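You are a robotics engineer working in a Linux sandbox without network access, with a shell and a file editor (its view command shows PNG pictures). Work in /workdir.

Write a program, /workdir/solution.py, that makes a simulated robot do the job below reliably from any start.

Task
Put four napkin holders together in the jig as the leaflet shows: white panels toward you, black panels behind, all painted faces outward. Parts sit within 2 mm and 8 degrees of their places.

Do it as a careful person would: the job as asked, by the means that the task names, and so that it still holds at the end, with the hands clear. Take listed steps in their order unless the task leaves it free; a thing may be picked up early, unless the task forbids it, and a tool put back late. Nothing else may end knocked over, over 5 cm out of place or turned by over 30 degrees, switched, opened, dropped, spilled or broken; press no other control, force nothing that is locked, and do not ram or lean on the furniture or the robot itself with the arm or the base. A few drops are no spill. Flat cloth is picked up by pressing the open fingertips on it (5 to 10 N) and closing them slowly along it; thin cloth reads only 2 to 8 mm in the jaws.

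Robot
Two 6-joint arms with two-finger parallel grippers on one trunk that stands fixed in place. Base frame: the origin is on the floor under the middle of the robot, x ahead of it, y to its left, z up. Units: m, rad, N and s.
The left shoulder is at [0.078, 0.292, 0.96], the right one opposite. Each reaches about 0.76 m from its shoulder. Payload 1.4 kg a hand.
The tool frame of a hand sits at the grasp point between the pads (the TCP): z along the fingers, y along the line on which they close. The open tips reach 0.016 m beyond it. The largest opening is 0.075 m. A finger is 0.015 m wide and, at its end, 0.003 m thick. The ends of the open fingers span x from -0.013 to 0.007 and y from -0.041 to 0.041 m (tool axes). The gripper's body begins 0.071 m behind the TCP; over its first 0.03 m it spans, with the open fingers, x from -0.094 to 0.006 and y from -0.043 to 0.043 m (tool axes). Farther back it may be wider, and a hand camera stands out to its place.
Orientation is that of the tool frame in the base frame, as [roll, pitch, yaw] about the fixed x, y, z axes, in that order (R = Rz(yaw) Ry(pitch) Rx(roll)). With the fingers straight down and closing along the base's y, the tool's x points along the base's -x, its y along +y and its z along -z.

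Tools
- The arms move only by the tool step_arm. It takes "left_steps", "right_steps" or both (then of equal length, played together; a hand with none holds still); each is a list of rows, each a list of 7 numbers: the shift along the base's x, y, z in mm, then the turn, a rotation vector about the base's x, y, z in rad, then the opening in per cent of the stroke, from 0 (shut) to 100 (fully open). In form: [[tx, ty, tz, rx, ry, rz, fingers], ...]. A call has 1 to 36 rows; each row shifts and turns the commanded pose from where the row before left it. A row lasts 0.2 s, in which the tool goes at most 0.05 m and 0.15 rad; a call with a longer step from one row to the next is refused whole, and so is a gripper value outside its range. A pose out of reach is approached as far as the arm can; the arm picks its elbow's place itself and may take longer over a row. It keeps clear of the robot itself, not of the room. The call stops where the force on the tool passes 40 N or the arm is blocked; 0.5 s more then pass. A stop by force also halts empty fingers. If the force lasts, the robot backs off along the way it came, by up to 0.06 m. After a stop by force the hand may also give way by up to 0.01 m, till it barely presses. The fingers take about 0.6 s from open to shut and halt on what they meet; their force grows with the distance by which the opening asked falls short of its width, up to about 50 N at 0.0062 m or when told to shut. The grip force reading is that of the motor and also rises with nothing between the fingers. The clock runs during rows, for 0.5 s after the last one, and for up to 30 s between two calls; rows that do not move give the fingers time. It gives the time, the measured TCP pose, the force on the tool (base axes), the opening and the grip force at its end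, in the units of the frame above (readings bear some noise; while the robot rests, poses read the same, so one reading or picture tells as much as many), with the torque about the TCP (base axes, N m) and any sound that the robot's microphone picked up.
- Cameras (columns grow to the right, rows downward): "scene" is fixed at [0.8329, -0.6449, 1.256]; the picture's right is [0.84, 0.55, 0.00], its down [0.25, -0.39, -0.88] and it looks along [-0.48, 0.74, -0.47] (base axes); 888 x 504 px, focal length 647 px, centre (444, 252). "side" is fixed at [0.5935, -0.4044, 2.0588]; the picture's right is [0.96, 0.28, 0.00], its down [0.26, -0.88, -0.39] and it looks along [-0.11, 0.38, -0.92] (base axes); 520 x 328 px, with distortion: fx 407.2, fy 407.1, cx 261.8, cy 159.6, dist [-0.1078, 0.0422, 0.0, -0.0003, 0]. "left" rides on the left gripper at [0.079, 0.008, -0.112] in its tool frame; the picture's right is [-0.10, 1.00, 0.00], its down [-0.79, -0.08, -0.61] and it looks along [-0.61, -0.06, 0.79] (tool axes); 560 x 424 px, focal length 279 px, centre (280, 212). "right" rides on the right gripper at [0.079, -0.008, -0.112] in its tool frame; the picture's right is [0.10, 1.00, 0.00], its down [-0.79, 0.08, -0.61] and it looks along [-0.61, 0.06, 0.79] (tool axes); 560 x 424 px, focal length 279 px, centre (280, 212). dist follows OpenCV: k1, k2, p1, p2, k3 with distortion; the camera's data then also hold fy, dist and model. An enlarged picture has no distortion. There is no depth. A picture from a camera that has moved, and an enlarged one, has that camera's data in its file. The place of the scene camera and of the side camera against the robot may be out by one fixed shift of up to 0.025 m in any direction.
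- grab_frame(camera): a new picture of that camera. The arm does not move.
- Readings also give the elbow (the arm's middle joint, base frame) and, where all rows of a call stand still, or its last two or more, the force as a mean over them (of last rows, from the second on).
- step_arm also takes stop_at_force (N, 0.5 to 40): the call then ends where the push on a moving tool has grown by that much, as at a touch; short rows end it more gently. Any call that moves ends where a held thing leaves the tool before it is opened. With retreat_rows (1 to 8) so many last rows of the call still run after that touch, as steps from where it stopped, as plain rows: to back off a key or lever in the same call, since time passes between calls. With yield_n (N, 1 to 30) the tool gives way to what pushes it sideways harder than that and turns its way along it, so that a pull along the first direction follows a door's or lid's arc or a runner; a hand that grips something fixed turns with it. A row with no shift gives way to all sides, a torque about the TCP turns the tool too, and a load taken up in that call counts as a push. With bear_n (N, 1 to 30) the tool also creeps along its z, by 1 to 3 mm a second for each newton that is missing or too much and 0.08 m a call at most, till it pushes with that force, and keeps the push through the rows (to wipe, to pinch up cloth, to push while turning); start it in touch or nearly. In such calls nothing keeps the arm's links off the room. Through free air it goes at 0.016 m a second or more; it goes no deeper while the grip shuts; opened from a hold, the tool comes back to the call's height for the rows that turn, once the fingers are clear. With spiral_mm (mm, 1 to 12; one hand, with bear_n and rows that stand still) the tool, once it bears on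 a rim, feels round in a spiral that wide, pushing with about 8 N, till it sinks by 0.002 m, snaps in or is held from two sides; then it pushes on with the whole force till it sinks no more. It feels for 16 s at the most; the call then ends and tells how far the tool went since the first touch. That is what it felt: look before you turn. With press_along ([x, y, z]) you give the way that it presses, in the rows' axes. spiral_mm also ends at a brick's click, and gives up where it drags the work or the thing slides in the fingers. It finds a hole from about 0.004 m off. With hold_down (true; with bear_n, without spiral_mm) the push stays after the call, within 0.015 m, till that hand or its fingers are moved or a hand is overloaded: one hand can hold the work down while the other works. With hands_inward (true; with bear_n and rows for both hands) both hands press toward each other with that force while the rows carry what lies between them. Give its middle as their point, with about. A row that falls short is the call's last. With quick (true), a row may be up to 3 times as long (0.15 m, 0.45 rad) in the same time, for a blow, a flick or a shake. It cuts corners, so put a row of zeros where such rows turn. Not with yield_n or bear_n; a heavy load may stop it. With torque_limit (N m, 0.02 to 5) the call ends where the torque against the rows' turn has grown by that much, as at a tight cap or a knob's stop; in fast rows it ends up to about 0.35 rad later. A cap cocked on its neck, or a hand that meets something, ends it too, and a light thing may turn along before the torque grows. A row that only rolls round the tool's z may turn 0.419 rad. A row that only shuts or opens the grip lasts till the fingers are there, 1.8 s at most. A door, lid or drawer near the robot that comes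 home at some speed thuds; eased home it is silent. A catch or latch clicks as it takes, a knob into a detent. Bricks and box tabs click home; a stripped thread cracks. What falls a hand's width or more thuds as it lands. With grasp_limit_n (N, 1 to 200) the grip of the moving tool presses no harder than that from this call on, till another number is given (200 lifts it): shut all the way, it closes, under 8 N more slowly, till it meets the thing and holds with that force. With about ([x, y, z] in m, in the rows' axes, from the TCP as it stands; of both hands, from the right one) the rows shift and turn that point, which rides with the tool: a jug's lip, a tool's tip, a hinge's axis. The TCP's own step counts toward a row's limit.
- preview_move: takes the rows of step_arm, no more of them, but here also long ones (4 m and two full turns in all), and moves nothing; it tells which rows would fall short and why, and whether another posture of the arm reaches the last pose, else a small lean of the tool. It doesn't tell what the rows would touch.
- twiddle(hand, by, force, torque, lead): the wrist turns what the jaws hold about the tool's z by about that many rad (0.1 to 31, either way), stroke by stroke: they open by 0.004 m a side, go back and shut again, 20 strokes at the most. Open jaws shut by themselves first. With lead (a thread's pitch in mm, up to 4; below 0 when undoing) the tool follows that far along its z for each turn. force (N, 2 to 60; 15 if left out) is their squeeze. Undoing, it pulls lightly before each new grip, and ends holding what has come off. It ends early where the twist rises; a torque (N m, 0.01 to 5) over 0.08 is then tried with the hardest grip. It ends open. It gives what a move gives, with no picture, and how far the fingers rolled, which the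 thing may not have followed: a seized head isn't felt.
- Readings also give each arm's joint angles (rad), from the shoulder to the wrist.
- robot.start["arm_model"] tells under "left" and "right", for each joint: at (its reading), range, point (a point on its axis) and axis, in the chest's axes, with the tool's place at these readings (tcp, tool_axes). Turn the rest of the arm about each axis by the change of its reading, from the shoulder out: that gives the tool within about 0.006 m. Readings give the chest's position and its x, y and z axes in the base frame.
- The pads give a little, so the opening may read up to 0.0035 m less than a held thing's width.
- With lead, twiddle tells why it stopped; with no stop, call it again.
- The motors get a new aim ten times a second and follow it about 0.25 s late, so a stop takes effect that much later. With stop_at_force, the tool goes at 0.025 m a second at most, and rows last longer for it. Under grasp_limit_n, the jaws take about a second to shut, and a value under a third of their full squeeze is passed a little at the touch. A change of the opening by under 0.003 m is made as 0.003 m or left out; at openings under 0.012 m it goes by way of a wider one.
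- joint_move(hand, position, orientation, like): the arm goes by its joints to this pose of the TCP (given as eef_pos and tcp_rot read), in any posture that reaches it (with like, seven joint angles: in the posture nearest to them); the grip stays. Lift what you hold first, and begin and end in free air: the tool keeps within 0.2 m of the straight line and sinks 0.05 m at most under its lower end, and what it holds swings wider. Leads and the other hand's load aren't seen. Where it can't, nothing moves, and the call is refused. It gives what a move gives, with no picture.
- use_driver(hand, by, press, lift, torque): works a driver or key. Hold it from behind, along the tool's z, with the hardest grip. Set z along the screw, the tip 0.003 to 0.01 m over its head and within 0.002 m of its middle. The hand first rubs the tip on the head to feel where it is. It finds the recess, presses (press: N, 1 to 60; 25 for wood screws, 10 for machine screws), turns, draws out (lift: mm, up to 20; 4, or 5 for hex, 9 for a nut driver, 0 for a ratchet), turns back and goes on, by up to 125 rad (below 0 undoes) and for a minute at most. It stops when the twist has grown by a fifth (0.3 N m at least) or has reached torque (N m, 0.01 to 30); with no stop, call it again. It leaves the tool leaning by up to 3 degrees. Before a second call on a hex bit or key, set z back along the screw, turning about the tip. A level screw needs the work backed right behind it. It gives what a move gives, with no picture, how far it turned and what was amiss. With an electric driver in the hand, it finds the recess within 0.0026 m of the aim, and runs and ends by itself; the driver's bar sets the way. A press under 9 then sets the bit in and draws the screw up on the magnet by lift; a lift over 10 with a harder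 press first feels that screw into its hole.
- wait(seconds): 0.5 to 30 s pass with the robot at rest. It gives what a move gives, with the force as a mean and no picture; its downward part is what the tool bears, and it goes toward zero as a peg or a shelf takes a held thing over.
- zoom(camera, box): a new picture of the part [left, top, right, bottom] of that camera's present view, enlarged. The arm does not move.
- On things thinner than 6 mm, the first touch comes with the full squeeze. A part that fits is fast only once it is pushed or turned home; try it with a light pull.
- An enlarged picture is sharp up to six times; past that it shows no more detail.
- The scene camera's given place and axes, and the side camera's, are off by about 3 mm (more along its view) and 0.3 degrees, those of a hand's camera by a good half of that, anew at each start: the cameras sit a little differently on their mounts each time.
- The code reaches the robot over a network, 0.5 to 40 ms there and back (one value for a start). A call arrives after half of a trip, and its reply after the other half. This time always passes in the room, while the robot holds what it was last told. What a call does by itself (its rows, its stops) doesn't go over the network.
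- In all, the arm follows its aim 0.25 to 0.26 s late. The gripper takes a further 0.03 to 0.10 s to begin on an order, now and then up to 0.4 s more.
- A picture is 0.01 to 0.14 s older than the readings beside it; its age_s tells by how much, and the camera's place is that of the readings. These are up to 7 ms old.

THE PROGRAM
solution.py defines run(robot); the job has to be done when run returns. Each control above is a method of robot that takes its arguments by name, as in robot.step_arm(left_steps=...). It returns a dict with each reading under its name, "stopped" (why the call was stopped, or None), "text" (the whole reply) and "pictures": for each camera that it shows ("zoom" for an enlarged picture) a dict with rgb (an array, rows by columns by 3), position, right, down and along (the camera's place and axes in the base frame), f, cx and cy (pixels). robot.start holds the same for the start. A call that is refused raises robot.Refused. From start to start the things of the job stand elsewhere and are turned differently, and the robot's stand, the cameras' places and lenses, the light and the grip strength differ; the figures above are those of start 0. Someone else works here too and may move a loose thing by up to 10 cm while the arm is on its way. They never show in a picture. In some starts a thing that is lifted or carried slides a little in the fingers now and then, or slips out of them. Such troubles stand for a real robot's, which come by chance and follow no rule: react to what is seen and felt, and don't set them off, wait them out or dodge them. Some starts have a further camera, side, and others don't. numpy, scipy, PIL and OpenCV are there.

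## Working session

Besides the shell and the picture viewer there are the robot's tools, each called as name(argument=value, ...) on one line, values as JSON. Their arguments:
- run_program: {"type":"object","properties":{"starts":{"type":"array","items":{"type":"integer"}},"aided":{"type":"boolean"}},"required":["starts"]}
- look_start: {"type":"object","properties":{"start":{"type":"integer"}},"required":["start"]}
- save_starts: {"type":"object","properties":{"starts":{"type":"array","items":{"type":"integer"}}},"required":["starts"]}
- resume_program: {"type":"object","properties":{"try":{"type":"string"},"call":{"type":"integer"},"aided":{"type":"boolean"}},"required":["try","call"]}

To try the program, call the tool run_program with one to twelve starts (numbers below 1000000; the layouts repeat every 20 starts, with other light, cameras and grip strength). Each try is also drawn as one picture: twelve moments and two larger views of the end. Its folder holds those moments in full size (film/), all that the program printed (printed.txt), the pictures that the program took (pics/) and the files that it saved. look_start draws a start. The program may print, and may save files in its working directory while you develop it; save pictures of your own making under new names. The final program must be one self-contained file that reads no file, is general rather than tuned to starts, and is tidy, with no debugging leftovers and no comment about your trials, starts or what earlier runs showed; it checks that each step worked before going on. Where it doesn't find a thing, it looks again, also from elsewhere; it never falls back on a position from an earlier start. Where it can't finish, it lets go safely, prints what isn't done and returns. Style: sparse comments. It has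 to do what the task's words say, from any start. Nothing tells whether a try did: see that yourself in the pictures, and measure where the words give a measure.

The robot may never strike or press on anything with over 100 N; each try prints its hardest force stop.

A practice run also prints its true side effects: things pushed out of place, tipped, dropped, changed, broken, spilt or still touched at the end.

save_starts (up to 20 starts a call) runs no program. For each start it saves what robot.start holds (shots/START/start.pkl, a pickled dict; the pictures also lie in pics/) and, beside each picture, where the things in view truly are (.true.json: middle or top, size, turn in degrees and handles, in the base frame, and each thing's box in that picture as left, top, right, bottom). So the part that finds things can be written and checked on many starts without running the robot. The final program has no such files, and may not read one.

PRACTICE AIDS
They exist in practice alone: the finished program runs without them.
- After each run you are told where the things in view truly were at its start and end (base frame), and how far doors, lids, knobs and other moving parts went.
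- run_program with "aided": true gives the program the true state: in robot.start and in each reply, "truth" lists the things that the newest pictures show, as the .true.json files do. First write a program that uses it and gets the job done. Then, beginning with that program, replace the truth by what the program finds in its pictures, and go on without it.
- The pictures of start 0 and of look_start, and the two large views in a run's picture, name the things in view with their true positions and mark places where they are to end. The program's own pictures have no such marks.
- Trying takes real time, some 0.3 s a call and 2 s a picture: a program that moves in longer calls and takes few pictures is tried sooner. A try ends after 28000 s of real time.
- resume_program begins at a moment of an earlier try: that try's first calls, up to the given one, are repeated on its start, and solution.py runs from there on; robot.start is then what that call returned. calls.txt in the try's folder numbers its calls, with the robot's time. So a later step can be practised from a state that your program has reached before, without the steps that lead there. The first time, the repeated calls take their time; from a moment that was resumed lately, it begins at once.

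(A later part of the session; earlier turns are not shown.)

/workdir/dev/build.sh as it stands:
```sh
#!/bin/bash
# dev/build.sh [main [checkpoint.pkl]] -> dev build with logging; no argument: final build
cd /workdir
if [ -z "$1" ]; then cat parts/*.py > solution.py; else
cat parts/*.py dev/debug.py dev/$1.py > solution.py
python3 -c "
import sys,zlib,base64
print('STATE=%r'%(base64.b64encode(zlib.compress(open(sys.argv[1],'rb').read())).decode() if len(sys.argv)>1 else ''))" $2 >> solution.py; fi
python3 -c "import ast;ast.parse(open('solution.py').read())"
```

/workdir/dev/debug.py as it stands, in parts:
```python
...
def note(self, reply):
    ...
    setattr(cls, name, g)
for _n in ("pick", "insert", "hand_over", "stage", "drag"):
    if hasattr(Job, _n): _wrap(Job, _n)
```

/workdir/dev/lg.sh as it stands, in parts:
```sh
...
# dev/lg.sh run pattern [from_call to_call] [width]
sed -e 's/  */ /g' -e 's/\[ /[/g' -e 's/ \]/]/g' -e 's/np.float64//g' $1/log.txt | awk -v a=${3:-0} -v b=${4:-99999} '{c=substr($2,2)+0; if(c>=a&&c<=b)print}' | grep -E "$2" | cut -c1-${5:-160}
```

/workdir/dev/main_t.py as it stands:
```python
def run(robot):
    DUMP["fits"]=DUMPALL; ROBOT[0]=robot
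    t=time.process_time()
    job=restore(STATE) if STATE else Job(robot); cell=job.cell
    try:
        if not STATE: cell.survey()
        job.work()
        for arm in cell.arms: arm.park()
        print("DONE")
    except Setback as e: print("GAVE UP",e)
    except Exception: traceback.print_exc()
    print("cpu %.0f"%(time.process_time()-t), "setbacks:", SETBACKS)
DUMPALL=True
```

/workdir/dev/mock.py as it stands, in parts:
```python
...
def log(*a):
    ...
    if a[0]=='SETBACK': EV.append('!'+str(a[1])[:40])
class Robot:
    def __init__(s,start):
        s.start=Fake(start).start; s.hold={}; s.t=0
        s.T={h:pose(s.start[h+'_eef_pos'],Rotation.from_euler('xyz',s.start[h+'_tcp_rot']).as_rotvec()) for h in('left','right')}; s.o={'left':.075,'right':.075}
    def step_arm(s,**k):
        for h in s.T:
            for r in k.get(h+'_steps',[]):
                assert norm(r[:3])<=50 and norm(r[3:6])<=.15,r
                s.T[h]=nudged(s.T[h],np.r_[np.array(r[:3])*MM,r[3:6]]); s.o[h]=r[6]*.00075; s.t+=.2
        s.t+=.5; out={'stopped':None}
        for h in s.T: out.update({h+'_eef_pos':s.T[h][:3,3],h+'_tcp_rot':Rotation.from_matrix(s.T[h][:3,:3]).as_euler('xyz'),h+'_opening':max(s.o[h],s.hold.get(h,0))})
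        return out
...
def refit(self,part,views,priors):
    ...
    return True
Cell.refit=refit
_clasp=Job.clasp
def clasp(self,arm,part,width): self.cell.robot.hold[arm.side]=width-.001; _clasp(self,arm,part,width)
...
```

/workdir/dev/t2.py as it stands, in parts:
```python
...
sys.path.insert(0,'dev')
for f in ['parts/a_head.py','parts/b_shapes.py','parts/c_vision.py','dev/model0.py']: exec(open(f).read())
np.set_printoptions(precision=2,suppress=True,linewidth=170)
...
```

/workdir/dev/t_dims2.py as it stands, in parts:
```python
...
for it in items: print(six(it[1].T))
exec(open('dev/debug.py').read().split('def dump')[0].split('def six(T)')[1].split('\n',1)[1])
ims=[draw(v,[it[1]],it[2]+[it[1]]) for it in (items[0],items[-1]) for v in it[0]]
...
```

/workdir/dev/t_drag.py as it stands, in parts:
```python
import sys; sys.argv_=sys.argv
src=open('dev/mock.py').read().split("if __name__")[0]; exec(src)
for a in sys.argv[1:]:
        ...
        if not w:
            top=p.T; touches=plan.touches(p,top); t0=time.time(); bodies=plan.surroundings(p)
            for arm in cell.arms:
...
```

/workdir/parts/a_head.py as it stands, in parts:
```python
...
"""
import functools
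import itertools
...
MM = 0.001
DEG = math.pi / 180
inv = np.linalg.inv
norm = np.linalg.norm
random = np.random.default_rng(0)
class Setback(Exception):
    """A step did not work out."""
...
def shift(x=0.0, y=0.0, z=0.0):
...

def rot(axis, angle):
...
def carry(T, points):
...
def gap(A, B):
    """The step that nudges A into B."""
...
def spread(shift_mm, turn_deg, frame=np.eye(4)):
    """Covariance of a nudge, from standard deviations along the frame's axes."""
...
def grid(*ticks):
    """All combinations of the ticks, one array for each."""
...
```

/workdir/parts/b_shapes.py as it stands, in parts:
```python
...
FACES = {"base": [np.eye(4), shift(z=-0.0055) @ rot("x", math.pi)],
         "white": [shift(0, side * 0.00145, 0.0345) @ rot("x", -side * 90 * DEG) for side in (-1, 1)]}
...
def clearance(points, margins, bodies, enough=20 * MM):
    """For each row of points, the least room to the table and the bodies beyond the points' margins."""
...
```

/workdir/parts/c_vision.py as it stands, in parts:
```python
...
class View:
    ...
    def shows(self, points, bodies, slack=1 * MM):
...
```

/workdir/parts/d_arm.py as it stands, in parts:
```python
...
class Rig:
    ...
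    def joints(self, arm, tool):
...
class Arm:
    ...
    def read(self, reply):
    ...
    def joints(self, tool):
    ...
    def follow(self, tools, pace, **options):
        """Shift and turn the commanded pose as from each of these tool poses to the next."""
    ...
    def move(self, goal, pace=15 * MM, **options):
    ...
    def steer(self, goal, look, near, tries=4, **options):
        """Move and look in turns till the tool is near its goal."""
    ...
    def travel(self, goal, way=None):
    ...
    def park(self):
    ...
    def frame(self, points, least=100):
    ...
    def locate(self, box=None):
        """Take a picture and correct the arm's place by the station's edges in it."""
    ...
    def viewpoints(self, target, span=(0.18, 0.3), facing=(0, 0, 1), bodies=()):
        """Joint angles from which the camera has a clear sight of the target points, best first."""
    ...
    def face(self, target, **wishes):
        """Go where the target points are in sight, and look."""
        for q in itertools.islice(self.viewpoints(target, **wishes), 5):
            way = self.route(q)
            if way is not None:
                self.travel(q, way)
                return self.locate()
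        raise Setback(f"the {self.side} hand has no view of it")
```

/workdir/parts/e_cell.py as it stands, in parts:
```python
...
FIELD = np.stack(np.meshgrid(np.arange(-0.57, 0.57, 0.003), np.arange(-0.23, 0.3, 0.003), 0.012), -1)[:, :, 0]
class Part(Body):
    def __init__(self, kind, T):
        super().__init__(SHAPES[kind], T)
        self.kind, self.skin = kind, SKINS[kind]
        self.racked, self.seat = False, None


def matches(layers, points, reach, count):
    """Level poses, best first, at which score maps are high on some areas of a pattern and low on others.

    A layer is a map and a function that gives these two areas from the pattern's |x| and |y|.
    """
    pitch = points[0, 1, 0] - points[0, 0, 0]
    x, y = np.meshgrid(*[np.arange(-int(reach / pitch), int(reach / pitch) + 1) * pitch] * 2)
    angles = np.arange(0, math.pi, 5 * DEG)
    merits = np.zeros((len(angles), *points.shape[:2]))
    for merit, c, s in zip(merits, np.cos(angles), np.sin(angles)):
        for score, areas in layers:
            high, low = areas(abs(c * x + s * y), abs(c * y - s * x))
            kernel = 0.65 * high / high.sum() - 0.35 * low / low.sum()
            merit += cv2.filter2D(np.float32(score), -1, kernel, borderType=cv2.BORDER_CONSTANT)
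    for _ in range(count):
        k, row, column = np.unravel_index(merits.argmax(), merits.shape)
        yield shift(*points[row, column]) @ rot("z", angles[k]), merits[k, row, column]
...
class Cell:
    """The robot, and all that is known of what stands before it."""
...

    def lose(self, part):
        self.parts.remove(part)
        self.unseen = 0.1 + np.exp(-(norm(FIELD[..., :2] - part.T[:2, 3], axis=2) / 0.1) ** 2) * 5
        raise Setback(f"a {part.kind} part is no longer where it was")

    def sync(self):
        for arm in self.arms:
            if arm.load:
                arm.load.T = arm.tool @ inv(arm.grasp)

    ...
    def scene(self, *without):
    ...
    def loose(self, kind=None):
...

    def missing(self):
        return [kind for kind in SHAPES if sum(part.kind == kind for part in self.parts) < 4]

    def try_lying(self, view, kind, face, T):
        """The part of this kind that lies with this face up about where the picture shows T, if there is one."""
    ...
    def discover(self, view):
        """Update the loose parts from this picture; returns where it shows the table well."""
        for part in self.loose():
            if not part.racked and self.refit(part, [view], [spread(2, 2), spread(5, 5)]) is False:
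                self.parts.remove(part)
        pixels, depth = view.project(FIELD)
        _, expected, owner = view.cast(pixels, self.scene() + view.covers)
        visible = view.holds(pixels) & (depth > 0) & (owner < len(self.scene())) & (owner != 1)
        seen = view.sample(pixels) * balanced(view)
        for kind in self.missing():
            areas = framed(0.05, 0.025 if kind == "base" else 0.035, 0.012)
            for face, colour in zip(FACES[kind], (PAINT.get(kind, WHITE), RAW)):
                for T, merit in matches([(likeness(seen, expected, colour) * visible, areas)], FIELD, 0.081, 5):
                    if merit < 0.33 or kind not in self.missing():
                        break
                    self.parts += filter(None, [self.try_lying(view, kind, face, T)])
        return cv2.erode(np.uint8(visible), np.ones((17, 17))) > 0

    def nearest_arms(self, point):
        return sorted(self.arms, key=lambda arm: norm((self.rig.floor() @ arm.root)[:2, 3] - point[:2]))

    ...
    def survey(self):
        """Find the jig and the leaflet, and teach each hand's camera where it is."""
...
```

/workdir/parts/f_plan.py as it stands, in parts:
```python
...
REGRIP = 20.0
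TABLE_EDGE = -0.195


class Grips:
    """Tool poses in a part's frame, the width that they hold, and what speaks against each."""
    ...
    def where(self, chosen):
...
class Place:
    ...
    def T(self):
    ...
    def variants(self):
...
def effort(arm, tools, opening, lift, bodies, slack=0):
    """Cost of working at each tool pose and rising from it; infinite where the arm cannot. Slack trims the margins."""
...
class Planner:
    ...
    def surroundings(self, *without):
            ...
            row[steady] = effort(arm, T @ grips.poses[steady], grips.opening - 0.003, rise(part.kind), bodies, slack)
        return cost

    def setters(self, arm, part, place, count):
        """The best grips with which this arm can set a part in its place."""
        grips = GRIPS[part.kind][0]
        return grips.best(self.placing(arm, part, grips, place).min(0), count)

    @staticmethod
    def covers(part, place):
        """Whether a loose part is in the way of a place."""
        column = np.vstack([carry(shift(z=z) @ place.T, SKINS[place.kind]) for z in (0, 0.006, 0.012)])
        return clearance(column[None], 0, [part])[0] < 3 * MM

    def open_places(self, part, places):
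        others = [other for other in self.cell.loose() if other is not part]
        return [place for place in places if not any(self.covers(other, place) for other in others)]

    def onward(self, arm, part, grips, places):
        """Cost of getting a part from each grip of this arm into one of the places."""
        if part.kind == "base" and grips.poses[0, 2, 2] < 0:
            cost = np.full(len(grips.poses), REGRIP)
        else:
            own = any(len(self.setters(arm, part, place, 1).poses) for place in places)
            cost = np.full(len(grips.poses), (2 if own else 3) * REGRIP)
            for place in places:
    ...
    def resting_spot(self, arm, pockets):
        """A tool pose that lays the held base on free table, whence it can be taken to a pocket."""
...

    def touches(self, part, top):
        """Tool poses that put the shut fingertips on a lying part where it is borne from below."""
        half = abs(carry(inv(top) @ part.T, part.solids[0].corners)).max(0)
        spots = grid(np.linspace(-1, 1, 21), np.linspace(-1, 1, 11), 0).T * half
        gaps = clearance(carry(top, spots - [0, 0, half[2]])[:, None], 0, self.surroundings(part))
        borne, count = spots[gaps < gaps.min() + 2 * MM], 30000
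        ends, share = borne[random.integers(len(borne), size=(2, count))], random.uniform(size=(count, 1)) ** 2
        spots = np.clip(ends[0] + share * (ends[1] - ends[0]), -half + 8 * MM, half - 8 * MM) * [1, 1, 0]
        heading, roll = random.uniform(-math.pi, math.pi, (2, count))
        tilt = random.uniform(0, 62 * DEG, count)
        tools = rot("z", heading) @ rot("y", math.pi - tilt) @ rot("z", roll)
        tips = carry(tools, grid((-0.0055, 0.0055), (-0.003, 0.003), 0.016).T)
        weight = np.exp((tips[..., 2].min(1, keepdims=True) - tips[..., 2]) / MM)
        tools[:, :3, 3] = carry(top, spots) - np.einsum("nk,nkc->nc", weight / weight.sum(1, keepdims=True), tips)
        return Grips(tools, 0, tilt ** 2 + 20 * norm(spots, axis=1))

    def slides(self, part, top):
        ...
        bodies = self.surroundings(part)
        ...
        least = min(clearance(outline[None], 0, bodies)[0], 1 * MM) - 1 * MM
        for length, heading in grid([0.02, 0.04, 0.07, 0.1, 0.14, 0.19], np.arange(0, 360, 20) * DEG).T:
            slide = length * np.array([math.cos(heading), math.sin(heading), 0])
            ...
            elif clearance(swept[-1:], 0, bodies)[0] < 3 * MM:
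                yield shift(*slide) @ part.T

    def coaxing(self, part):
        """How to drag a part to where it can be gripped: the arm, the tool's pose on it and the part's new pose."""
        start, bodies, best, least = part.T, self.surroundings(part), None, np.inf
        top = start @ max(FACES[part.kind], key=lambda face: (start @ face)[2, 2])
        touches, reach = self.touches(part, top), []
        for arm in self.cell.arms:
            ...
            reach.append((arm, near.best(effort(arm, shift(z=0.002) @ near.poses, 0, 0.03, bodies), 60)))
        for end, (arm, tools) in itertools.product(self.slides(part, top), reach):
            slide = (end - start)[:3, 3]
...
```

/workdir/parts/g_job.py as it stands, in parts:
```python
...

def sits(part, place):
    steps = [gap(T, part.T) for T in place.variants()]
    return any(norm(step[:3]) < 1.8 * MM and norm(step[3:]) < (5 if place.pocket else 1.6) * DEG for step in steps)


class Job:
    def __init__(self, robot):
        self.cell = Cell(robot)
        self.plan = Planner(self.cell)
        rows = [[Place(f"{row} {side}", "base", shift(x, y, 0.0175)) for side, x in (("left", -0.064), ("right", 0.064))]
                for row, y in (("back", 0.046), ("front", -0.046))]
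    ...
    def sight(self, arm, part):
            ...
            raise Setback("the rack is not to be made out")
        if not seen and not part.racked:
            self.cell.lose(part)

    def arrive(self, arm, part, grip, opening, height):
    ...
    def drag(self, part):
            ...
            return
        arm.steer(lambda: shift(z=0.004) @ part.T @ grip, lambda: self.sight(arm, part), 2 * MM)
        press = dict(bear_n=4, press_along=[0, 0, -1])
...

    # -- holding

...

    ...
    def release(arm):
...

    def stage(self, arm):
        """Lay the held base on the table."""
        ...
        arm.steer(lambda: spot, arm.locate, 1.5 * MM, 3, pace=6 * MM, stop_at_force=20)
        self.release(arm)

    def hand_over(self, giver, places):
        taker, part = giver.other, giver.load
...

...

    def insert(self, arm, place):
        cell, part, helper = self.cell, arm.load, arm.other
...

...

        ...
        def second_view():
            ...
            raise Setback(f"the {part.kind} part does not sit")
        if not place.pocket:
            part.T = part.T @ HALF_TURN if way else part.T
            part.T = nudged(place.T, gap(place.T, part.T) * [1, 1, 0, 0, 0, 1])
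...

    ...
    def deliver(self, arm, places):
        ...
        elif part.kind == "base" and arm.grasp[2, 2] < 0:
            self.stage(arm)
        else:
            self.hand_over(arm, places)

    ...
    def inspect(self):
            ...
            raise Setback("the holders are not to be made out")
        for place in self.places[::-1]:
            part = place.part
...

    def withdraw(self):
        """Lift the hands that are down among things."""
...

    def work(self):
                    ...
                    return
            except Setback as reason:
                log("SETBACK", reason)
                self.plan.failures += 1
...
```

```bash
cd /workdir; cp -r parts tmp/parts_015; python3 - <<'E'
import re
def sub(f,a,b,n=1):
    s=open(f).read(); assert s.count(a)>=1,(f,a); open(f,'w').write(s.replace(a,b) if n==0 else s.replace(a,b,n))
def between(f,a,b,new):
    s=open(f).read(); i=s.index(a); j=s.index(b,i) if b else len(s); open(f,'w').write(s[:i]+new+s[j:])
E_='parts/e_cell.py'; F='parts/f_plan.py'; G='parts/g_job.py'; D='parts/d_arm.py'
sub(E_,'''        self.racked, self.seat = False, None

''','''        self.racked, self.seat = False, None
        self.half = np.array([50, 25, 2.75] if kind == "base" else [50, 34.5, 1.45]) * MM

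    @property
    def top(self):
        """The frame of the face that looks up."""
        return max((self.T @ face for face in FACES[self.kind]), key=lambda T: T[2, 2])

    @property
    def underside(self):
        """Points all over the lower face, in the frame of the top."""
        return grid(np.linspace(-1, 1, 25), np.linspace(-1, 1, 13), -1).T * (self.half * [1, 1, 2] - [1.5 * MM, 1.5 * MM, 0])

    def level(self):
        """The nearest pose in which the faces are level."""
        top = self.top
        return shift(*top[:3, 3]) @ rot("z", math.atan2(top[1, 0], top[0, 0])) @ inv(top) @ self.T

''')
between(E_,'    def lose(self, part):','    def sync','''    def forget(self, part):
        """Count a part as missing, most likely near where it last was."""
        self.parts.remove(part)
        self.unseen = 0.1 + np.exp(-(norm(FIELD[..., :2] - part.T[:2, 3], axis=2) / 0.1) ** 2) * 5

    def lose(self, part):
        self.forget(part)
        raise Setback(f"a {part.kind} part is no longer where it was")

    def wait(self, seconds):
        self.note(self.robot.wait(seconds=seconds))

''')
sub(E_,'''    def missing(self):''','''    def ground(self, part, view):
        """One picture tells distance poorly: slide a lying part along the line of sight till it rests on something."""
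        if part.top[2, 2] > math.cos(1.5 * DEG):
            part.T = part.level()
        sight = (part.top - view.T)[:3, 3]
        if part.top[2, 2] < 0.8 or sight[2] > -0.2 * norm(sight):
            return
        slides = np.arange(5, -5, -0.25)[:, None] * MM * sight / sight[2]
        touching = clearance(carry(part.top, part.underside) + slides[:, None], 0, self.scene(part)) < 0.1 * MM
        if touching.any() and not touching[0]:
            part.T = shift(*slides[touching.argmax()]) @ part.T
            self.refit(part, [view], [spread((2, 2, 0.1), (0.1, 0.1, 2))])

    def missing(self):''')
sub(E_,'''                    self.parts += filter(None, [self.try_lying(view, kind, face, T)])
''','''                    self.parts += filter(None, [self.try_lying(view, kind, face, T)])
        for part in self.loose():
            if not part.racked and view.shows(part.top[None, :3, 3], self.scene())[0]:
                self.ground(part, view)
''')
between(F,'    def touches(self, part, top):','    def coaxing','''    def dumping(self, arm):
        """A tool pose that brings the held part down onto free table, as flat as may be."""
        x, y, heading, tilt, roll = random.uniform((-0.4, -0.15, -3.2, 0, -3.2), (0.4, 0.15, 3.2, 1, 3.2), (4000, 5)).T
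        tools = shift(x, y) @ rot("z", heading) @ rot("y", math.pi - tilt) @ rot("z", roll)
        tools[:, 2, 3] = 2 * MM - carry(tools, arm.cargo)[..., 2].min(1)
        cargo, bodies = carry(tools, arm.cargo), self.surroundings()
        free = (clearance(cargo * [1, 1, 0] + [0, 0, 0.01], 0, bodies) > 9 * MM) & (cargo[..., 1].min(1) > TABLE_EDGE)
        cost = effort(arm, tools[free], arm.width + 0.009, 0.045, bodies) + 100 * cargo[free, :, 2].max(1)
        if not np.isfinite(cost).any():
            raise Setback("no free spot to lay a part on")
        return tools[free][np.argmin(cost)]

    def touches(self, part):
        """Tool poses from which the shut fingertips can draw a lying part along.

        Upright fingertips hold by friction. Slanted ones slide, so they start beside a slot and hook a corner into it.
        """
        count = 40000
        hook = (random.uniform(size=count) < 0.95) & (part.kind == "base")
        heading, roll = random.uniform(-math.pi, math.pi, (2, count))
        tilt = np.where(hook, random.uniform(0.5, 1.1, count), random.uniform(-UPRIGHT, UPRIGHT, count))
        tools = rot("z", heading) @ rot("y", math.pi - tilt) @ rot("z", roll * hook)
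        tips = carry(tools, grid((-0.0055, 0.0055), (-0.003, 0.003), (0.016, 0.01)).T)
        weight = np.exp((tips[..., 2].min(1, keepdims=True) - tips[..., 2]) / (0.2 * MM))
        lowest = np.einsum("nk,nkc->nc", weight / weight.sum(1, keepdims=True), tips)
        flanks = tips - lowest[:, None]
        blunt = (abs(flanks[..., :2]) * [0.25, 0.4] - flanks[..., 2:]).max((1, 2)) > 0.1 * MM
        spots = random.uniform(-1, 1, (count, 3)) * (part.half - 10 * MM) * [1, 1, 0]
        spots[hook] = np.sign(spots[hook]) * [0.028, 0.015, 0]
        tools[:, :3, 3] = spots - lowest
        gaps = clearance(carry(part.top, part.underside)[:, None], 0, self.surroundings(part))
        borne = part.underside[gaps < gaps.min() + 2 * MM, None, :2] + grid((-MM, MM), (-MM, MM)).T
        sides = ConvexHull(borne.reshape(-1, 2)).equations
        overhang = np.maximum((spots[:, :2] @ sides[:, :2].T + sides[:, 2]).max(1) + 3 * MM, 0)
        cost = tilt ** 2 + 20 * norm(spots, axis=1) + 600 * overhang
        return Grips(part.top @ tools, 0, cost).where(~(hook & blunt) & (overhang < 0.02))

    def slides(self, part):
        """Poses to which a lying part can be drawn: down on the table, or still on what bears it."""
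        bodies, level = self.surroundings(part), shift(z=2 * part.half[2] - part.top[2, 3]) @ part.level()
        outline, middle = carry(part.T, part.skin) + [0, 0, 1.5 * MM], part.top[:3, 3]
        least = min(clearance(outline[None], 0, bodies)[0], 1 * MM) - 1 * MM
        start = part.T
        for length, heading in grid([0.02, 0.04, 0.07, 0.1, 0.14, 0.19], np.arange(0, 360, 20) * DEG).T:
            slide = length * np.array([math.cos(heading), math.sin(heading), 0])
            swept = outline + np.linspace(0, slide, 20)[:, None]
            if clearance(swept, 0, bodies).min() < least or (middle + slide)[1] < TABLE_EDGE + 0.035:
                continue
            if clearance(carry(shift(*slide + [0, 0, 0.004]) @ level, part.skin)[None], 0, bodies)[0] > 3 * MM:
                yield shift(*slide) @ level
            elif clearance(swept[-1:], 0, bodies)[0] < 3 * MM:
                yield shift(*slide) @ start

''')
sub(F,'''        top = start @ max(FACES[part.kind], key=lambda face: (start @ face)[2, 2])
        touches, reach = self.touches(part, top), []''','''        touches, reach = self.touches(part), []''')
sub(F,"self.slides(part, top)","self.slides(part)")
sub(F,"TABLE_EDGE = -0.195\n","TABLE_EDGE = -0.195\nUPRIGHT = 20 * DEG\n")
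sub(F,"        start = part.T\n        for length","        for length")
sub(F,"yield shift(*slide) @ start","yield shift(*slide) @ part.T")
sub(G,'''        if not seen and not part.racked:
            self.cell.lose(part)
''','''        if not part.racked:
            if not seen:
                self.cell.lose(part)
            self.cell.ground(part, close)
''')
between(G,'        arm.steer(lambda: shift(z=0.004) @ part.T @ grip, lambda','    # -- holding','''        arm.steer(lambda: shift(z=0.005) @ part.T @ grip, lambda: self.sight(arm, part), 1.8 * MM)
        tip = inv(part.top) @ part.T @ grip @ shift(z=0.016)
        hooks = -tip[2, 2] < math.cos(UPRIGHT) - 0.01
        down = shift(z=(part.T @ grip - arm.tool)[2, 3] - (0.009 if hooks else 0.003)) @ arm.tool
        caught = shift(*part.top[:3, 1] * np.sign(tip[1, 3]) * 0.012 * hooks) @ down
        arm.follow([arm.tool, down, caught, shift(*slide) @ caught, shift(*slide, 0.015) @ caught], 4 * MM)
        arm.move(shift(z=0.03) @ arm.tool)
        part.T = end
        self.cell.forget(part)
        self.plan.failures += 0.5

''')
between(G,'def sits(part, place):','class Job','''def sits(part, place):
    limits = np.repeat([MM, DEG], 3) * ((2.5, 2.5, 2, 7, 2, 2) if place.pocket else (1.8, 1.8, 1.4, 1.8, 1.4, 1.6))
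    return any(np.all(abs(gap(T, part.T)) < limits) for T in place.variants())


def lean(part, place):
    return abs(gap(place.T, part.T)[3])


''')
between(G,'''        self.release(arm)
        if not cell.refit(part, [arm.locate(''','        if not place.pocket:\n            part.T = part.T @ HALF','''        for attempt in range(7):
            if attempt:
                self.right(arm, place, arm.grasp)
            self.release(arm)
            cell.wait(1.5)
            priors = [spread(0.5, (3, 0.5, 0.5)) if place.pocket else spread(1, 1.5), spread(5, 6)]
            if not cell.refit(part, [arm.locate(arm.frame(around, 260))] + second_view(), priors):
                cell.lose(part)
            log("   FINAL err", gap(place.variants()[way], part.T) * U)
            if not sits(part, place):
                raise Setback(f"the {part.kind} part does not sit")
            if not place.pocket or lean(part, place) < 1.5 * DEG:
                break
''')
sub(G,'''    def insert(self, arm, place):''','''    @staticmethod
    def right(arm, place, grip):
        """The slots leave a panel room to lean; taking hold of it from above sets it upright."""
        arm.grip(0.021)
        arm.steer(lambda: shift(z=0.002) @ place.T @ grip, arm.locate, 1.5 * MM, 2, pace=6 * MM, stop_at_force=20)
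        arm.grip(0)
        arm.width = 0.003
        arm.move(shift(z=-0.002) @ arm.tool)

    def insert(self, arm, place):''')
between(G,'        for place in self.places[::-1]:','    def withdraw','''        walls = [place for place in self.places if place.pocket]
        for place in walls[::-1]:
            part = place.part
            seen = self.cell.refit(part, views, [spread(0.5, (2, 0.5, 0.5)), spread(3, 4)])
            log("   INSPECT", place.kind, place.name, seen, gap(place.T, part.T) * U)
            if seen is False or not sits(part, place):
                place.part = part.seat = None
        if not all(place.part for place in walls):
            return False
        for place, arm in itertools.product(walls, self.cell.nearest_arms(np.zeros(3))):
            if lean(place.part, place) > 2.5 * DEG and self.plan.failures < 6:
                for grip in self.plan.setters(arm, place.part, place, 1).poses:
                    arm.other.park()
                    arm.travel(arm.joints(shift(z=0.045) @ place.T @ grip))
                    arm.steer(lambda: shift(z=0.045) @ place.T @ grip, arm.locate, 2 * MM)
                    self.right(arm, place, grip)
                    self.release(arm)
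                    self.plan.failures += 1
                    return False
        return True

''')
sub(G,"except Setback as reason:\n                log","except (Setback, cell.robot.Refused) as reason:\n                log")
open(G,'a').write('''
    def leave(self):
        """Lay down whatever is still held, and take the hands clear."""
        self.withdraw()
        for arm in sorted(self.cell.arms, key=lambda arm: arm.load is not None) * 2:
            with contextlib.suppress(Setback, self.cell.robot.Refused):
                if arm.load:
                    self.lay_down(arm, self.plan.dumping(arm))
                arm.park()


def run(robot):
    job = Job(robot)
    try:
        job.cell.survey()
        job.work()
        print("The four napkin holders are put together.")
    except (Setback, robot.Refused) as reason:
        undone = [f"{place.name} {place.kind}" for place in job.places if not place.part]
        print(f"Stopped, as {reason}. Not done: {', '.join(undone) or 'the last check'}.")
    if job.cell.rig:
        job.leave()
''')
between(G,'    def stage(self, arm):','    def hand_over','''    def lay_down(self, arm, tool):
        arm.other.park()
        arm.travel(arm.joints(shift(z=0.045) @ tool))
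        arm.locate()
        arm.steer(lambda: tool, arm.locate, 1.5 * MM, 3, pace=6 * MM, stop_at_force=20)
        self.release(arm)

''')
sub(G,"            self.stage(arm)\n","            self.lay_down(arm, plan.resting_spot(arm, [pocket for pocket in self.steps[0] if not pocket.part]))\n")
sub('parts/a_head.py',"import functools","import contextlib\nimport functools")
sub(D,'''        for q in itertools.islice(self.viewpoints(target, **wishes), 5):
''','''        draws = itertools.chain.from_iterable(self.viewpoints(target, **wishes) for _ in range(6))
        for q in itertools.islice(draws, 5):
''')
sub('dev/debug.py','"hand_over", "stage", "drag"','"hand_over", "lay_down", "drag", "inspect"')
sub('dev/mock.py',"'stage'","'lay_down'")
sub('dev/mock.py',"class Robot:\n","class Robot:\n    class Refused(Exception): pass\n    def wait(s,seconds): return s.step_arm()\n")
sub('dev/mock.py',"Cell.refit=refit\n","Cell.refit=refit; Cell.ground=lambda *a:None; Cell.forget=lambda *a:None\n")
sub('dev/main_t.py','''        for arm in cell.arms: arm.park()
''','')
sub('dev/main_t.py','''    print("cpu''','''    if cell.rig: job.leave()
    print("cpu''')
sub('dev/t_drag.py',"plan.touches(p,top)","plan.touches(p)")
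E
python3 dev/t_drag.py 9 11 19 7 2 12 14 15 1 2>&1 | sed 's/np.float64//g'
```

```text
9 [134.  47.  22.   0.   0. -80.] base [ 0.6  -0.01  0.76] [(0.623), (0.609)] None
    left reach 3483 min tilt 28.73932133213338 free 2291
    right reach 3122 min tilt 19.084740151015275 free 1236
    coax ('right', array([ 96.,  34.,  22.,   0.,   0., -80.]), (29.0)) 12.655972957611084
11 [ -73.  124.    6.   -0.   -0. -177.] base [0.51 0.18 0.75] [(0.461), (0.659)] None
    left reach 7239 min tilt 0.026040274145072005 free 2195
    right reach 2367 min tilt 29.39154188237863 free 413
    coax ('left', array([ -58.,  137.,    6.,   -0.,   -0., -177.]), (14.0)) 8.41371750831604
11 [397.  40.  17.  13. -12. -96.] base [ 0.78 -0.21  0.76] [(0.88), (0.726)] None
    left reach 0 min tilt None free 0
    right reach 961 min tilt 39.030991536642865 free 77
    coax ('right', array([385., -29.,  17.,  13., -12., -96.]), (45.0)) 2.359732151031494
19 [453.  18.  14.  11.   7. 114.] base [ 0.8  -0.26  0.75] [(0.932), (0.744)] None
    left reach 0 min tilt None free 0
    right reach 19 min tilt 48.0917655566924 free 8
    coax ('right', array([436., -80.,  14.,  11.,   7., 114.]), (53.0)) 0.9550192356109619
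7 [-363.  138.    6.    0.    0.  -22.] base [0.6  0.06 0.75] [(0.591), (0.652)] None
    left reach 4211 min tilt 28.64848939679308 free 1601
    right reach 2189 min tilt 28.684341511719513 free 208
    coax ('left', array([-553.,  138.,    6.,    0.,    0.,  -22.]), (30.0)) 7.712265729904175
2 [425. -72.  19.  14.   2. -43.] base [ 0.72 -0.31  0.76] [(0.895), (0.66)] None
    left reach 0 min tilt None free 0
    right reach 0 min tilt None free 0
    coax None 0.22529315948486328
12 [447. -42.  15.   0.  11.  -2.] base [ 0.76 -0.3   0.75] [(0.919), (0.696)] None
    left reach 0 min tilt None free 0
    right reach 545 min tilt 29.919895059109294 free 313
    coax ('right', array([ 429., -140.,    5.,    0.,   -0.,   -2.]), (47.0)) 3.3632700443267822
14 [467. -17.   6.   0.   0.  86.] base [ 0.75 -0.19  0.75] [(0.849), (0.702)] None
    left reach 0 min tilt None free 0
    right reach 867 min tilt 34.038705370176785 free 292
    coax ('right', array([ 450., -115.,    6.,    0.,    0.,   86.]), (44.0)) 3.299205780029297
15 [427. -91.  18.  13.   5. -24.] base [ 0.71 -0.32  0.76] [(0.897), (0.648)] None
    left reach 0 min tilt None free 0
    right reach 2655 min tilt 27.145373076834552 free 1153
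    coax ('right', array([ 361., -115.,   18.,   13.,    5.,  -24.]), (44.0)) 5.583292722702026
1 [-201.  124.    6.   -0.   -0. -172.] base [ 0.59 -0.1   0.75] [(0.662), (0.565)] None
    left reach 2051 min tilt 29.109654985015094 free 6
    right reach 4660 min tilt 0.07305227219698679 free 250
    coax ('left', array([-341.,  124.,    6.,   -0.,   -0., -172.]), (49.0)) 7.6170432567596436
```

```bash
cd /workdir; cat > dev/ed.py <<'E'
A_,B,C,D,E_,F,G=['parts/'+n+'.py' for n in 'a_head b_shapes c_vision d_arm e_cell f_plan g_job'.split()]
def sub(f,a,b,n=1):
    s=open(f).read(); assert s.count(a)>=1,(f,a); open(f,'w').write(s.replace(a,b) if n==0 else s.replace(a,b,n))
def between(f,a,b,new):
    s=open(f).read(); i=s.index(a); j=s.index(b,i) if b else len(s); open(f,'w').write(s[:i]+new+s[j:])
E
python3 - <<'E'
exec(open('dev/ed.py').read())
between(F,'        gaps = clearance(carry(part.top, part.underside)[:, None]','        sides = Convex','''        under = carry(part.top, part.underside)
        gaps = np.minimum(clearance(under[:, None], 0, self.surroundings(part)), under[:, 2] - under[:, 2].min())
        borne = part.underside[gaps < 2.5 * MM, None, :2] + grid((-MM, MM), (-MM, MM)).T
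''')
sub(F,".where(~(hook & blunt) & (overhang < 0.02))",".where(~(hook & blunt))")
s=open('dev/main_t.py').read()
s=s.replace("        job.work()\n","        job.steps=job.steps[:1]; Job.inspect=lambda s:True\n        job.work()\n")
open('dev/main_b.py','w').write(s)
E
python3 dev/t_drag.py 2 2>&1 | sed 's/np.float64//g'; dev/build.sh main_b
```

```text
2 [425. -72.  19.  14.   2. -43.] base [ 0.72 -0.31  0.76] [(0.895), (0.66)] None
    left reach 0 min tilt None free 0
    right reach 3657 min tilt 31.54866673010404 free 1293
    coax ('right', array([ 375., -159.,    6.,    0.,   -0.,  -42.]), (43.0)) 3.1930863857269287
```

run_program(starts=[39,31,22,29])

```text
start 39: the program ran to its end; ended at 555 s after 327 calls; force stops 0; side effects: none; picture: runs/022_start39/film.png
truly, at the start (base frame, m): white panel middle [0.257, 0.158, 0.783], turned -45.0 degrees; white panel middle [0.291, 0.192, 0.783], turned -45.0 degrees; white panel middle [0.324, 0.226, 0.783], turned -45.0 degrees; white panel middle [0.358, 0.26, 0.783], turned -45.0 degrees; white base middle [0.436, 0.117, 0.759], turned -99.0 degrees; white base middle [0.237, 0.344, 0.758], turned -46.0 degrees; black panel middle [0.582, -0.168, 0.783], turned -45.0 degrees; black panel middle [0.616, -0.134, 0.783], turned -45.0 degrees; black panel middle [0.65, -0.1, 0.783], turned -45.0 degrees; black panel middle [0.683, -0.066, 0.783], turned -45.0 degrees; white base middle [0.495, -0.075, 0.759], turned 173.0 degrees; white base middle [0.804, -0.26, 0.751], turned 69.0 degrees; leaflet middle [0.582, 0.251, 0.873], turned -37.0 degrees
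truly, at the end (base frame, m): white panel middle [0.257, 0.158, 0.783], turned -45.0 degrees; white panel middle [0.291, 0.192, 0.783], turned -45.0 degrees; white panel middle [0.324, 0.226, 0.783], turned -45.0 degrees; white panel middle [0.358, 0.26, 0.783], turned -45.0 degrees; white base middle [0.392, 0.058, 0.755], turned -45.0 degrees; white base middle [0.457, 0.124, 0.755], turned -45.0 degrees; black panel middle [0.582, -0.168, 0.783], turned -45.0 degrees; black panel middle [0.616, -0.134, 0.783], turned -45.0 degrees; black panel middle [0.65, -0.1, 0.783], turned -45.0 degrees; black panel middle [0.683, -0.066, 0.783], turned -45.0 degrees; white base middle [0.484, -0.032, 0.755], turned 135.0 degrees; white base middle [0.549, 0.033, 0.755], turned -45.0 degrees; leaflet middle [0.582, 0.251, 0.873], turned -37.0 degrees
DONE
cpu 65 setbacks: []

start 31: the program ran to its end; ended at 481 s after 341 calls; force stops 0; side effects: none; picture: runs/022_start31/film.png
truly, at the start (base frame, m): white panel middle [0.257, 0.158, 0.783], turned -45.0 degrees; white panel middle [0.291, 0.192, 0.783], turned -45.0 degrees; white panel middle [0.325, 0.226, 0.783], turned -45.0 degrees; white panel middle [0.358, 0.26, 0.783], turned -45.0 degrees; white base middle [0.506, 0.185, 0.743], turned 138.0 degrees; white base middle [0.317, 0.363, 0.752], turned -131.0 degrees; black panel middle [0.582, -0.168, 0.783], turned -45.0 degrees; black panel middle [0.616, -0.134, 0.783], turned -45.0 degrees; black panel middle [0.649, -0.1, 0.783], turned -45.0 degrees; black panel middle [0.683, -0.066, 0.783], turned -45.0 degrees; white base middle [0.78, -0.207, 0.754], turned -142.0 degrees; white base middle [0.497, -0.1, 0.759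], turned -140.0 degrees; leaflet middle [0.64, 0.307, 0.873], turned -49.0 degrees
truly, at the end (base frame, m): white panel middle [0.257, 0.158, 0.783], turned -45.0 degrees; white panel middle [0.291, 0.192, 0.783], turned -45.0 degrees; white panel middle [0.325, 0.226, 0.783], turned -45.0 degrees; white panel middle [0.358, 0.26, 0.783], turned -45.0 degrees; white base middle [0.548, 0.033, 0.755], turned 135.0 degrees; white base middle [0.393, 0.059, 0.755], turned 135.0 degrees; black panel middle [0.582, -0.168, 0.783], turned -45.0 degrees; black panel middle [0.616, -0.134, 0.783], turned -45.0 degrees; black panel middle [0.649, -0.1, 0.783], turned -45.0 degrees; black panel middle [0.683, -0.066, 0.783], turned -45.0 degrees; white base middle [0.458, 0.123, 0.755], turned -45.0 degrees; white base middle [0.483, -0.032, 0.755], turned 135.0 degrees; leaflet middle [0.64, 0.307, 0.873], turned -49.0 degrees
DONE
cpu 73 setbacks: ['c135 a base part is no longer where it was', 'c253 the base part does not go in']

start 22: the program ran to its end; ended at 470 s after 325 calls; force stops 0; side effects: none; picture: runs/022_start22/film.png
truly, at the start (base frame, m): white panel middle [0.257, 0.158, 0.783], turned -45.0 degrees; white panel middle [0.291, 0.192, 0.783], turned -45.0 degrees; white panel middle [0.324, 0.226, 0.783], turned -45.0 degrees; white panel middle [0.358, 0.26, 0.783], turned -45.0 degrees; white base middle [0.437, 0.162, 0.759], turned -116.0 degrees; white base middle [0.354, 0.347, 0.743], turned -23.0 degrees; black panel middle [0.582, -0.168, 0.783], turned -45.0 degrees; black panel middle [0.616, -0.134, 0.783], turned -45.0 degrees; black panel middle [0.65, -0.1, 0.783], turned -45.0 degrees;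 black panel middle [0.683, -0.066, 0.783], turned -45.0 degrees; white base middle [0.559, -0.26, 0.743], turned -125.0 degrees; white base middle [0.72, -0.305, 0.756], turned -87.0 degrees; leaflet middle [0.688, 0.185, 0.873], turned -52.0 degrees
truly, at the end (base frame, m): white panel middle [0.257, 0.158, 0.783], turned -45.0 degrees; white panel middle [0.291, 0.192, 0.783], turned -45.0 degrees; white panel middle [0.324, 0.226, 0.783], turned -45.0 degrees; white panel middle [0.358, 0.26, 0.783], turned -45.0 degrees; white base middle [0.392, 0.059, 0.755], turned 135.0 degrees; white base middle [0.457, 0.123, 0.755], turned -45.0 degrees; black panel middle [0.582, -0.168, 0.783], turned -45.0 degrees; black panel middle [0.616, -0.134, 0.783], turned -45.0 degrees; black panel middle [0.65, -0.1, 0.783], turned -45.0 degrees; black panel middle [0.683, -0.066, 0.783], turned -45.0 degrees; white base middle [0.483, -0.032, 0.755], turned 135.0 degrees; white base middle [0.548, 0.033, 0.755], turned 135.0 degrees
DONE
cpu 60 setbacks: []

start 29: the program ran to its end; ended at 278 s after 160 calls; force stops 0; side effects: none; picture: runs/022_start29/film.png
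truly, at the start (base frame, m): white panel middle [0.257, 0.158, 0.783], turned -45.0 degrees; white panel middle [0.291, 0.192, 0.783], turned -45.0 degrees; white panel middle [0.324, 0.226, 0.783], turned -45.0 degrees; white panel middle [0.358, 0.26, 0.783], turned -45.0 degrees; white base middle [0.329, 0.384, 0.743], turned -72.0 degrees; white base middle [0.397, 0.09, 0.759], turned 140.0 degrees; black panel middle [0.582, -0.168, 0.783], turned -45.0 degrees; black panel middle [0.616, -0.134, 0.783], turned -45.0 degrees; black panel middle [0.65, -0.1, 0.783], turned -45.0 degrees; black panel middle [0.683, -0.066, 0.783], turned -45.0 degrees; white base middle [0.598, -0.015, 0.759], turned -125.0 degrees; white base middle [0.44, -0.157, 0.743], turned 51.0 degrees; leaflet middle [0.668, 0.261, 0.873], turned -48.0 degrees
truly, at the end (base frame, m): white panel middle [0.257, 0.158, 0.783], turned -45.0 degrees; white panel middle [0.291, 0.192, 0.783], turned -45.0 degrees; white panel middle [0.324, 0.226, 0.783], turned -45.0 degrees; white panel middle [0.358, 0.26, 0.783], turned -45.0 degrees; white base middle [0.329, 0.384, 0.743], turned -72.0 degrees; white base middle [0.392, 0.058, 0.755], turned 135.0 degrees; black panel middle [0.582, -0.168, 0.783], turned -45.0 degrees; black panel middle [0.616, -0.134, 0.783], turned -45.0 degrees; black panel middle [0.65, -0.1, 0.783], turned -45.0 degrees; black panel middle [0.683, -0.066, 0.783], turned -45.0 degrees; white base middle [0.348, -0.03, 0.743], turned -57.0 degrees; white base middle [0.44, -0.157, 0.743], turned 51.0 degrees
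GAVE UP the base part is not to be made out in the hand
cpu 48 setbacks: ['c136 the base part is not to be made out in the hand', 'c137 the base part is not to be made out in the hand', 'c138 the base part is not to be made out in the hand', 'c139 the base part is not to be made out in the hand', 'c140 the base part is not to be made out in the hand', 'c141 the base part is not to be made out in the hand', 'c142 the base part is not to be made out in the hand', 'c143 the base part is not to be made out in the hand', 'c144 the base part is not to be made out in the hand', 'c145 the base part is not to be made out in the hand', 'c146 the base part is not to be made out in the hand', 'c147 the base part is not to be made out in the hand']
```

```bash
cd /workdir; ls; wc -l parts/*; cat dev/build.sh; cat dev/lg.sh
```

```text
dev
parts
pics
runs
shots
solution.py
start0
tmp
v
   85 parts/a_head.py
  168 parts/b_shapes.py
  237 parts/c_vision.py
  338 parts/d_arm.py
  314 parts/e_cell.py
  283 parts/f_plan.py
  387 parts/g_job.py
 1812 total
#!/bin/bash
# dev/build.sh [main [checkpoint.pkl]] -> dev build with logging; no argument: final build
cd /workdir
if [ -z "$1" ]; then cat parts/*.py > solution.py; else
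cat parts/*.py dev/debug.py dev/$1.py > solution.py
python3 -c "
import sys,zlib,base64
print('STATE=%r'%(base64.b64encode(zlib.compress(open(sys.argv[1],'rb').read())).decode() if len(sys.argv)>1 else ''))" $2 >> solution.py; fi
python3 -c "import ast;ast.parse(open('solution.py').read())"
#!/bin/bash
# dev/lg.sh run pattern [from_call to_call] [width]
sed -e 's/  */ /g' -e 's/\[ /[/g' -e 's/ \]/]/g' -e 's/np.float64//g' $1/log.txt | awk -v a=${3:-0} -v b=${4:-99999} '{c=substr($2,2)+0; if(c>=a&&c<=b)print}' | grep -E "$2" | cut -c1-${5:-160}
```

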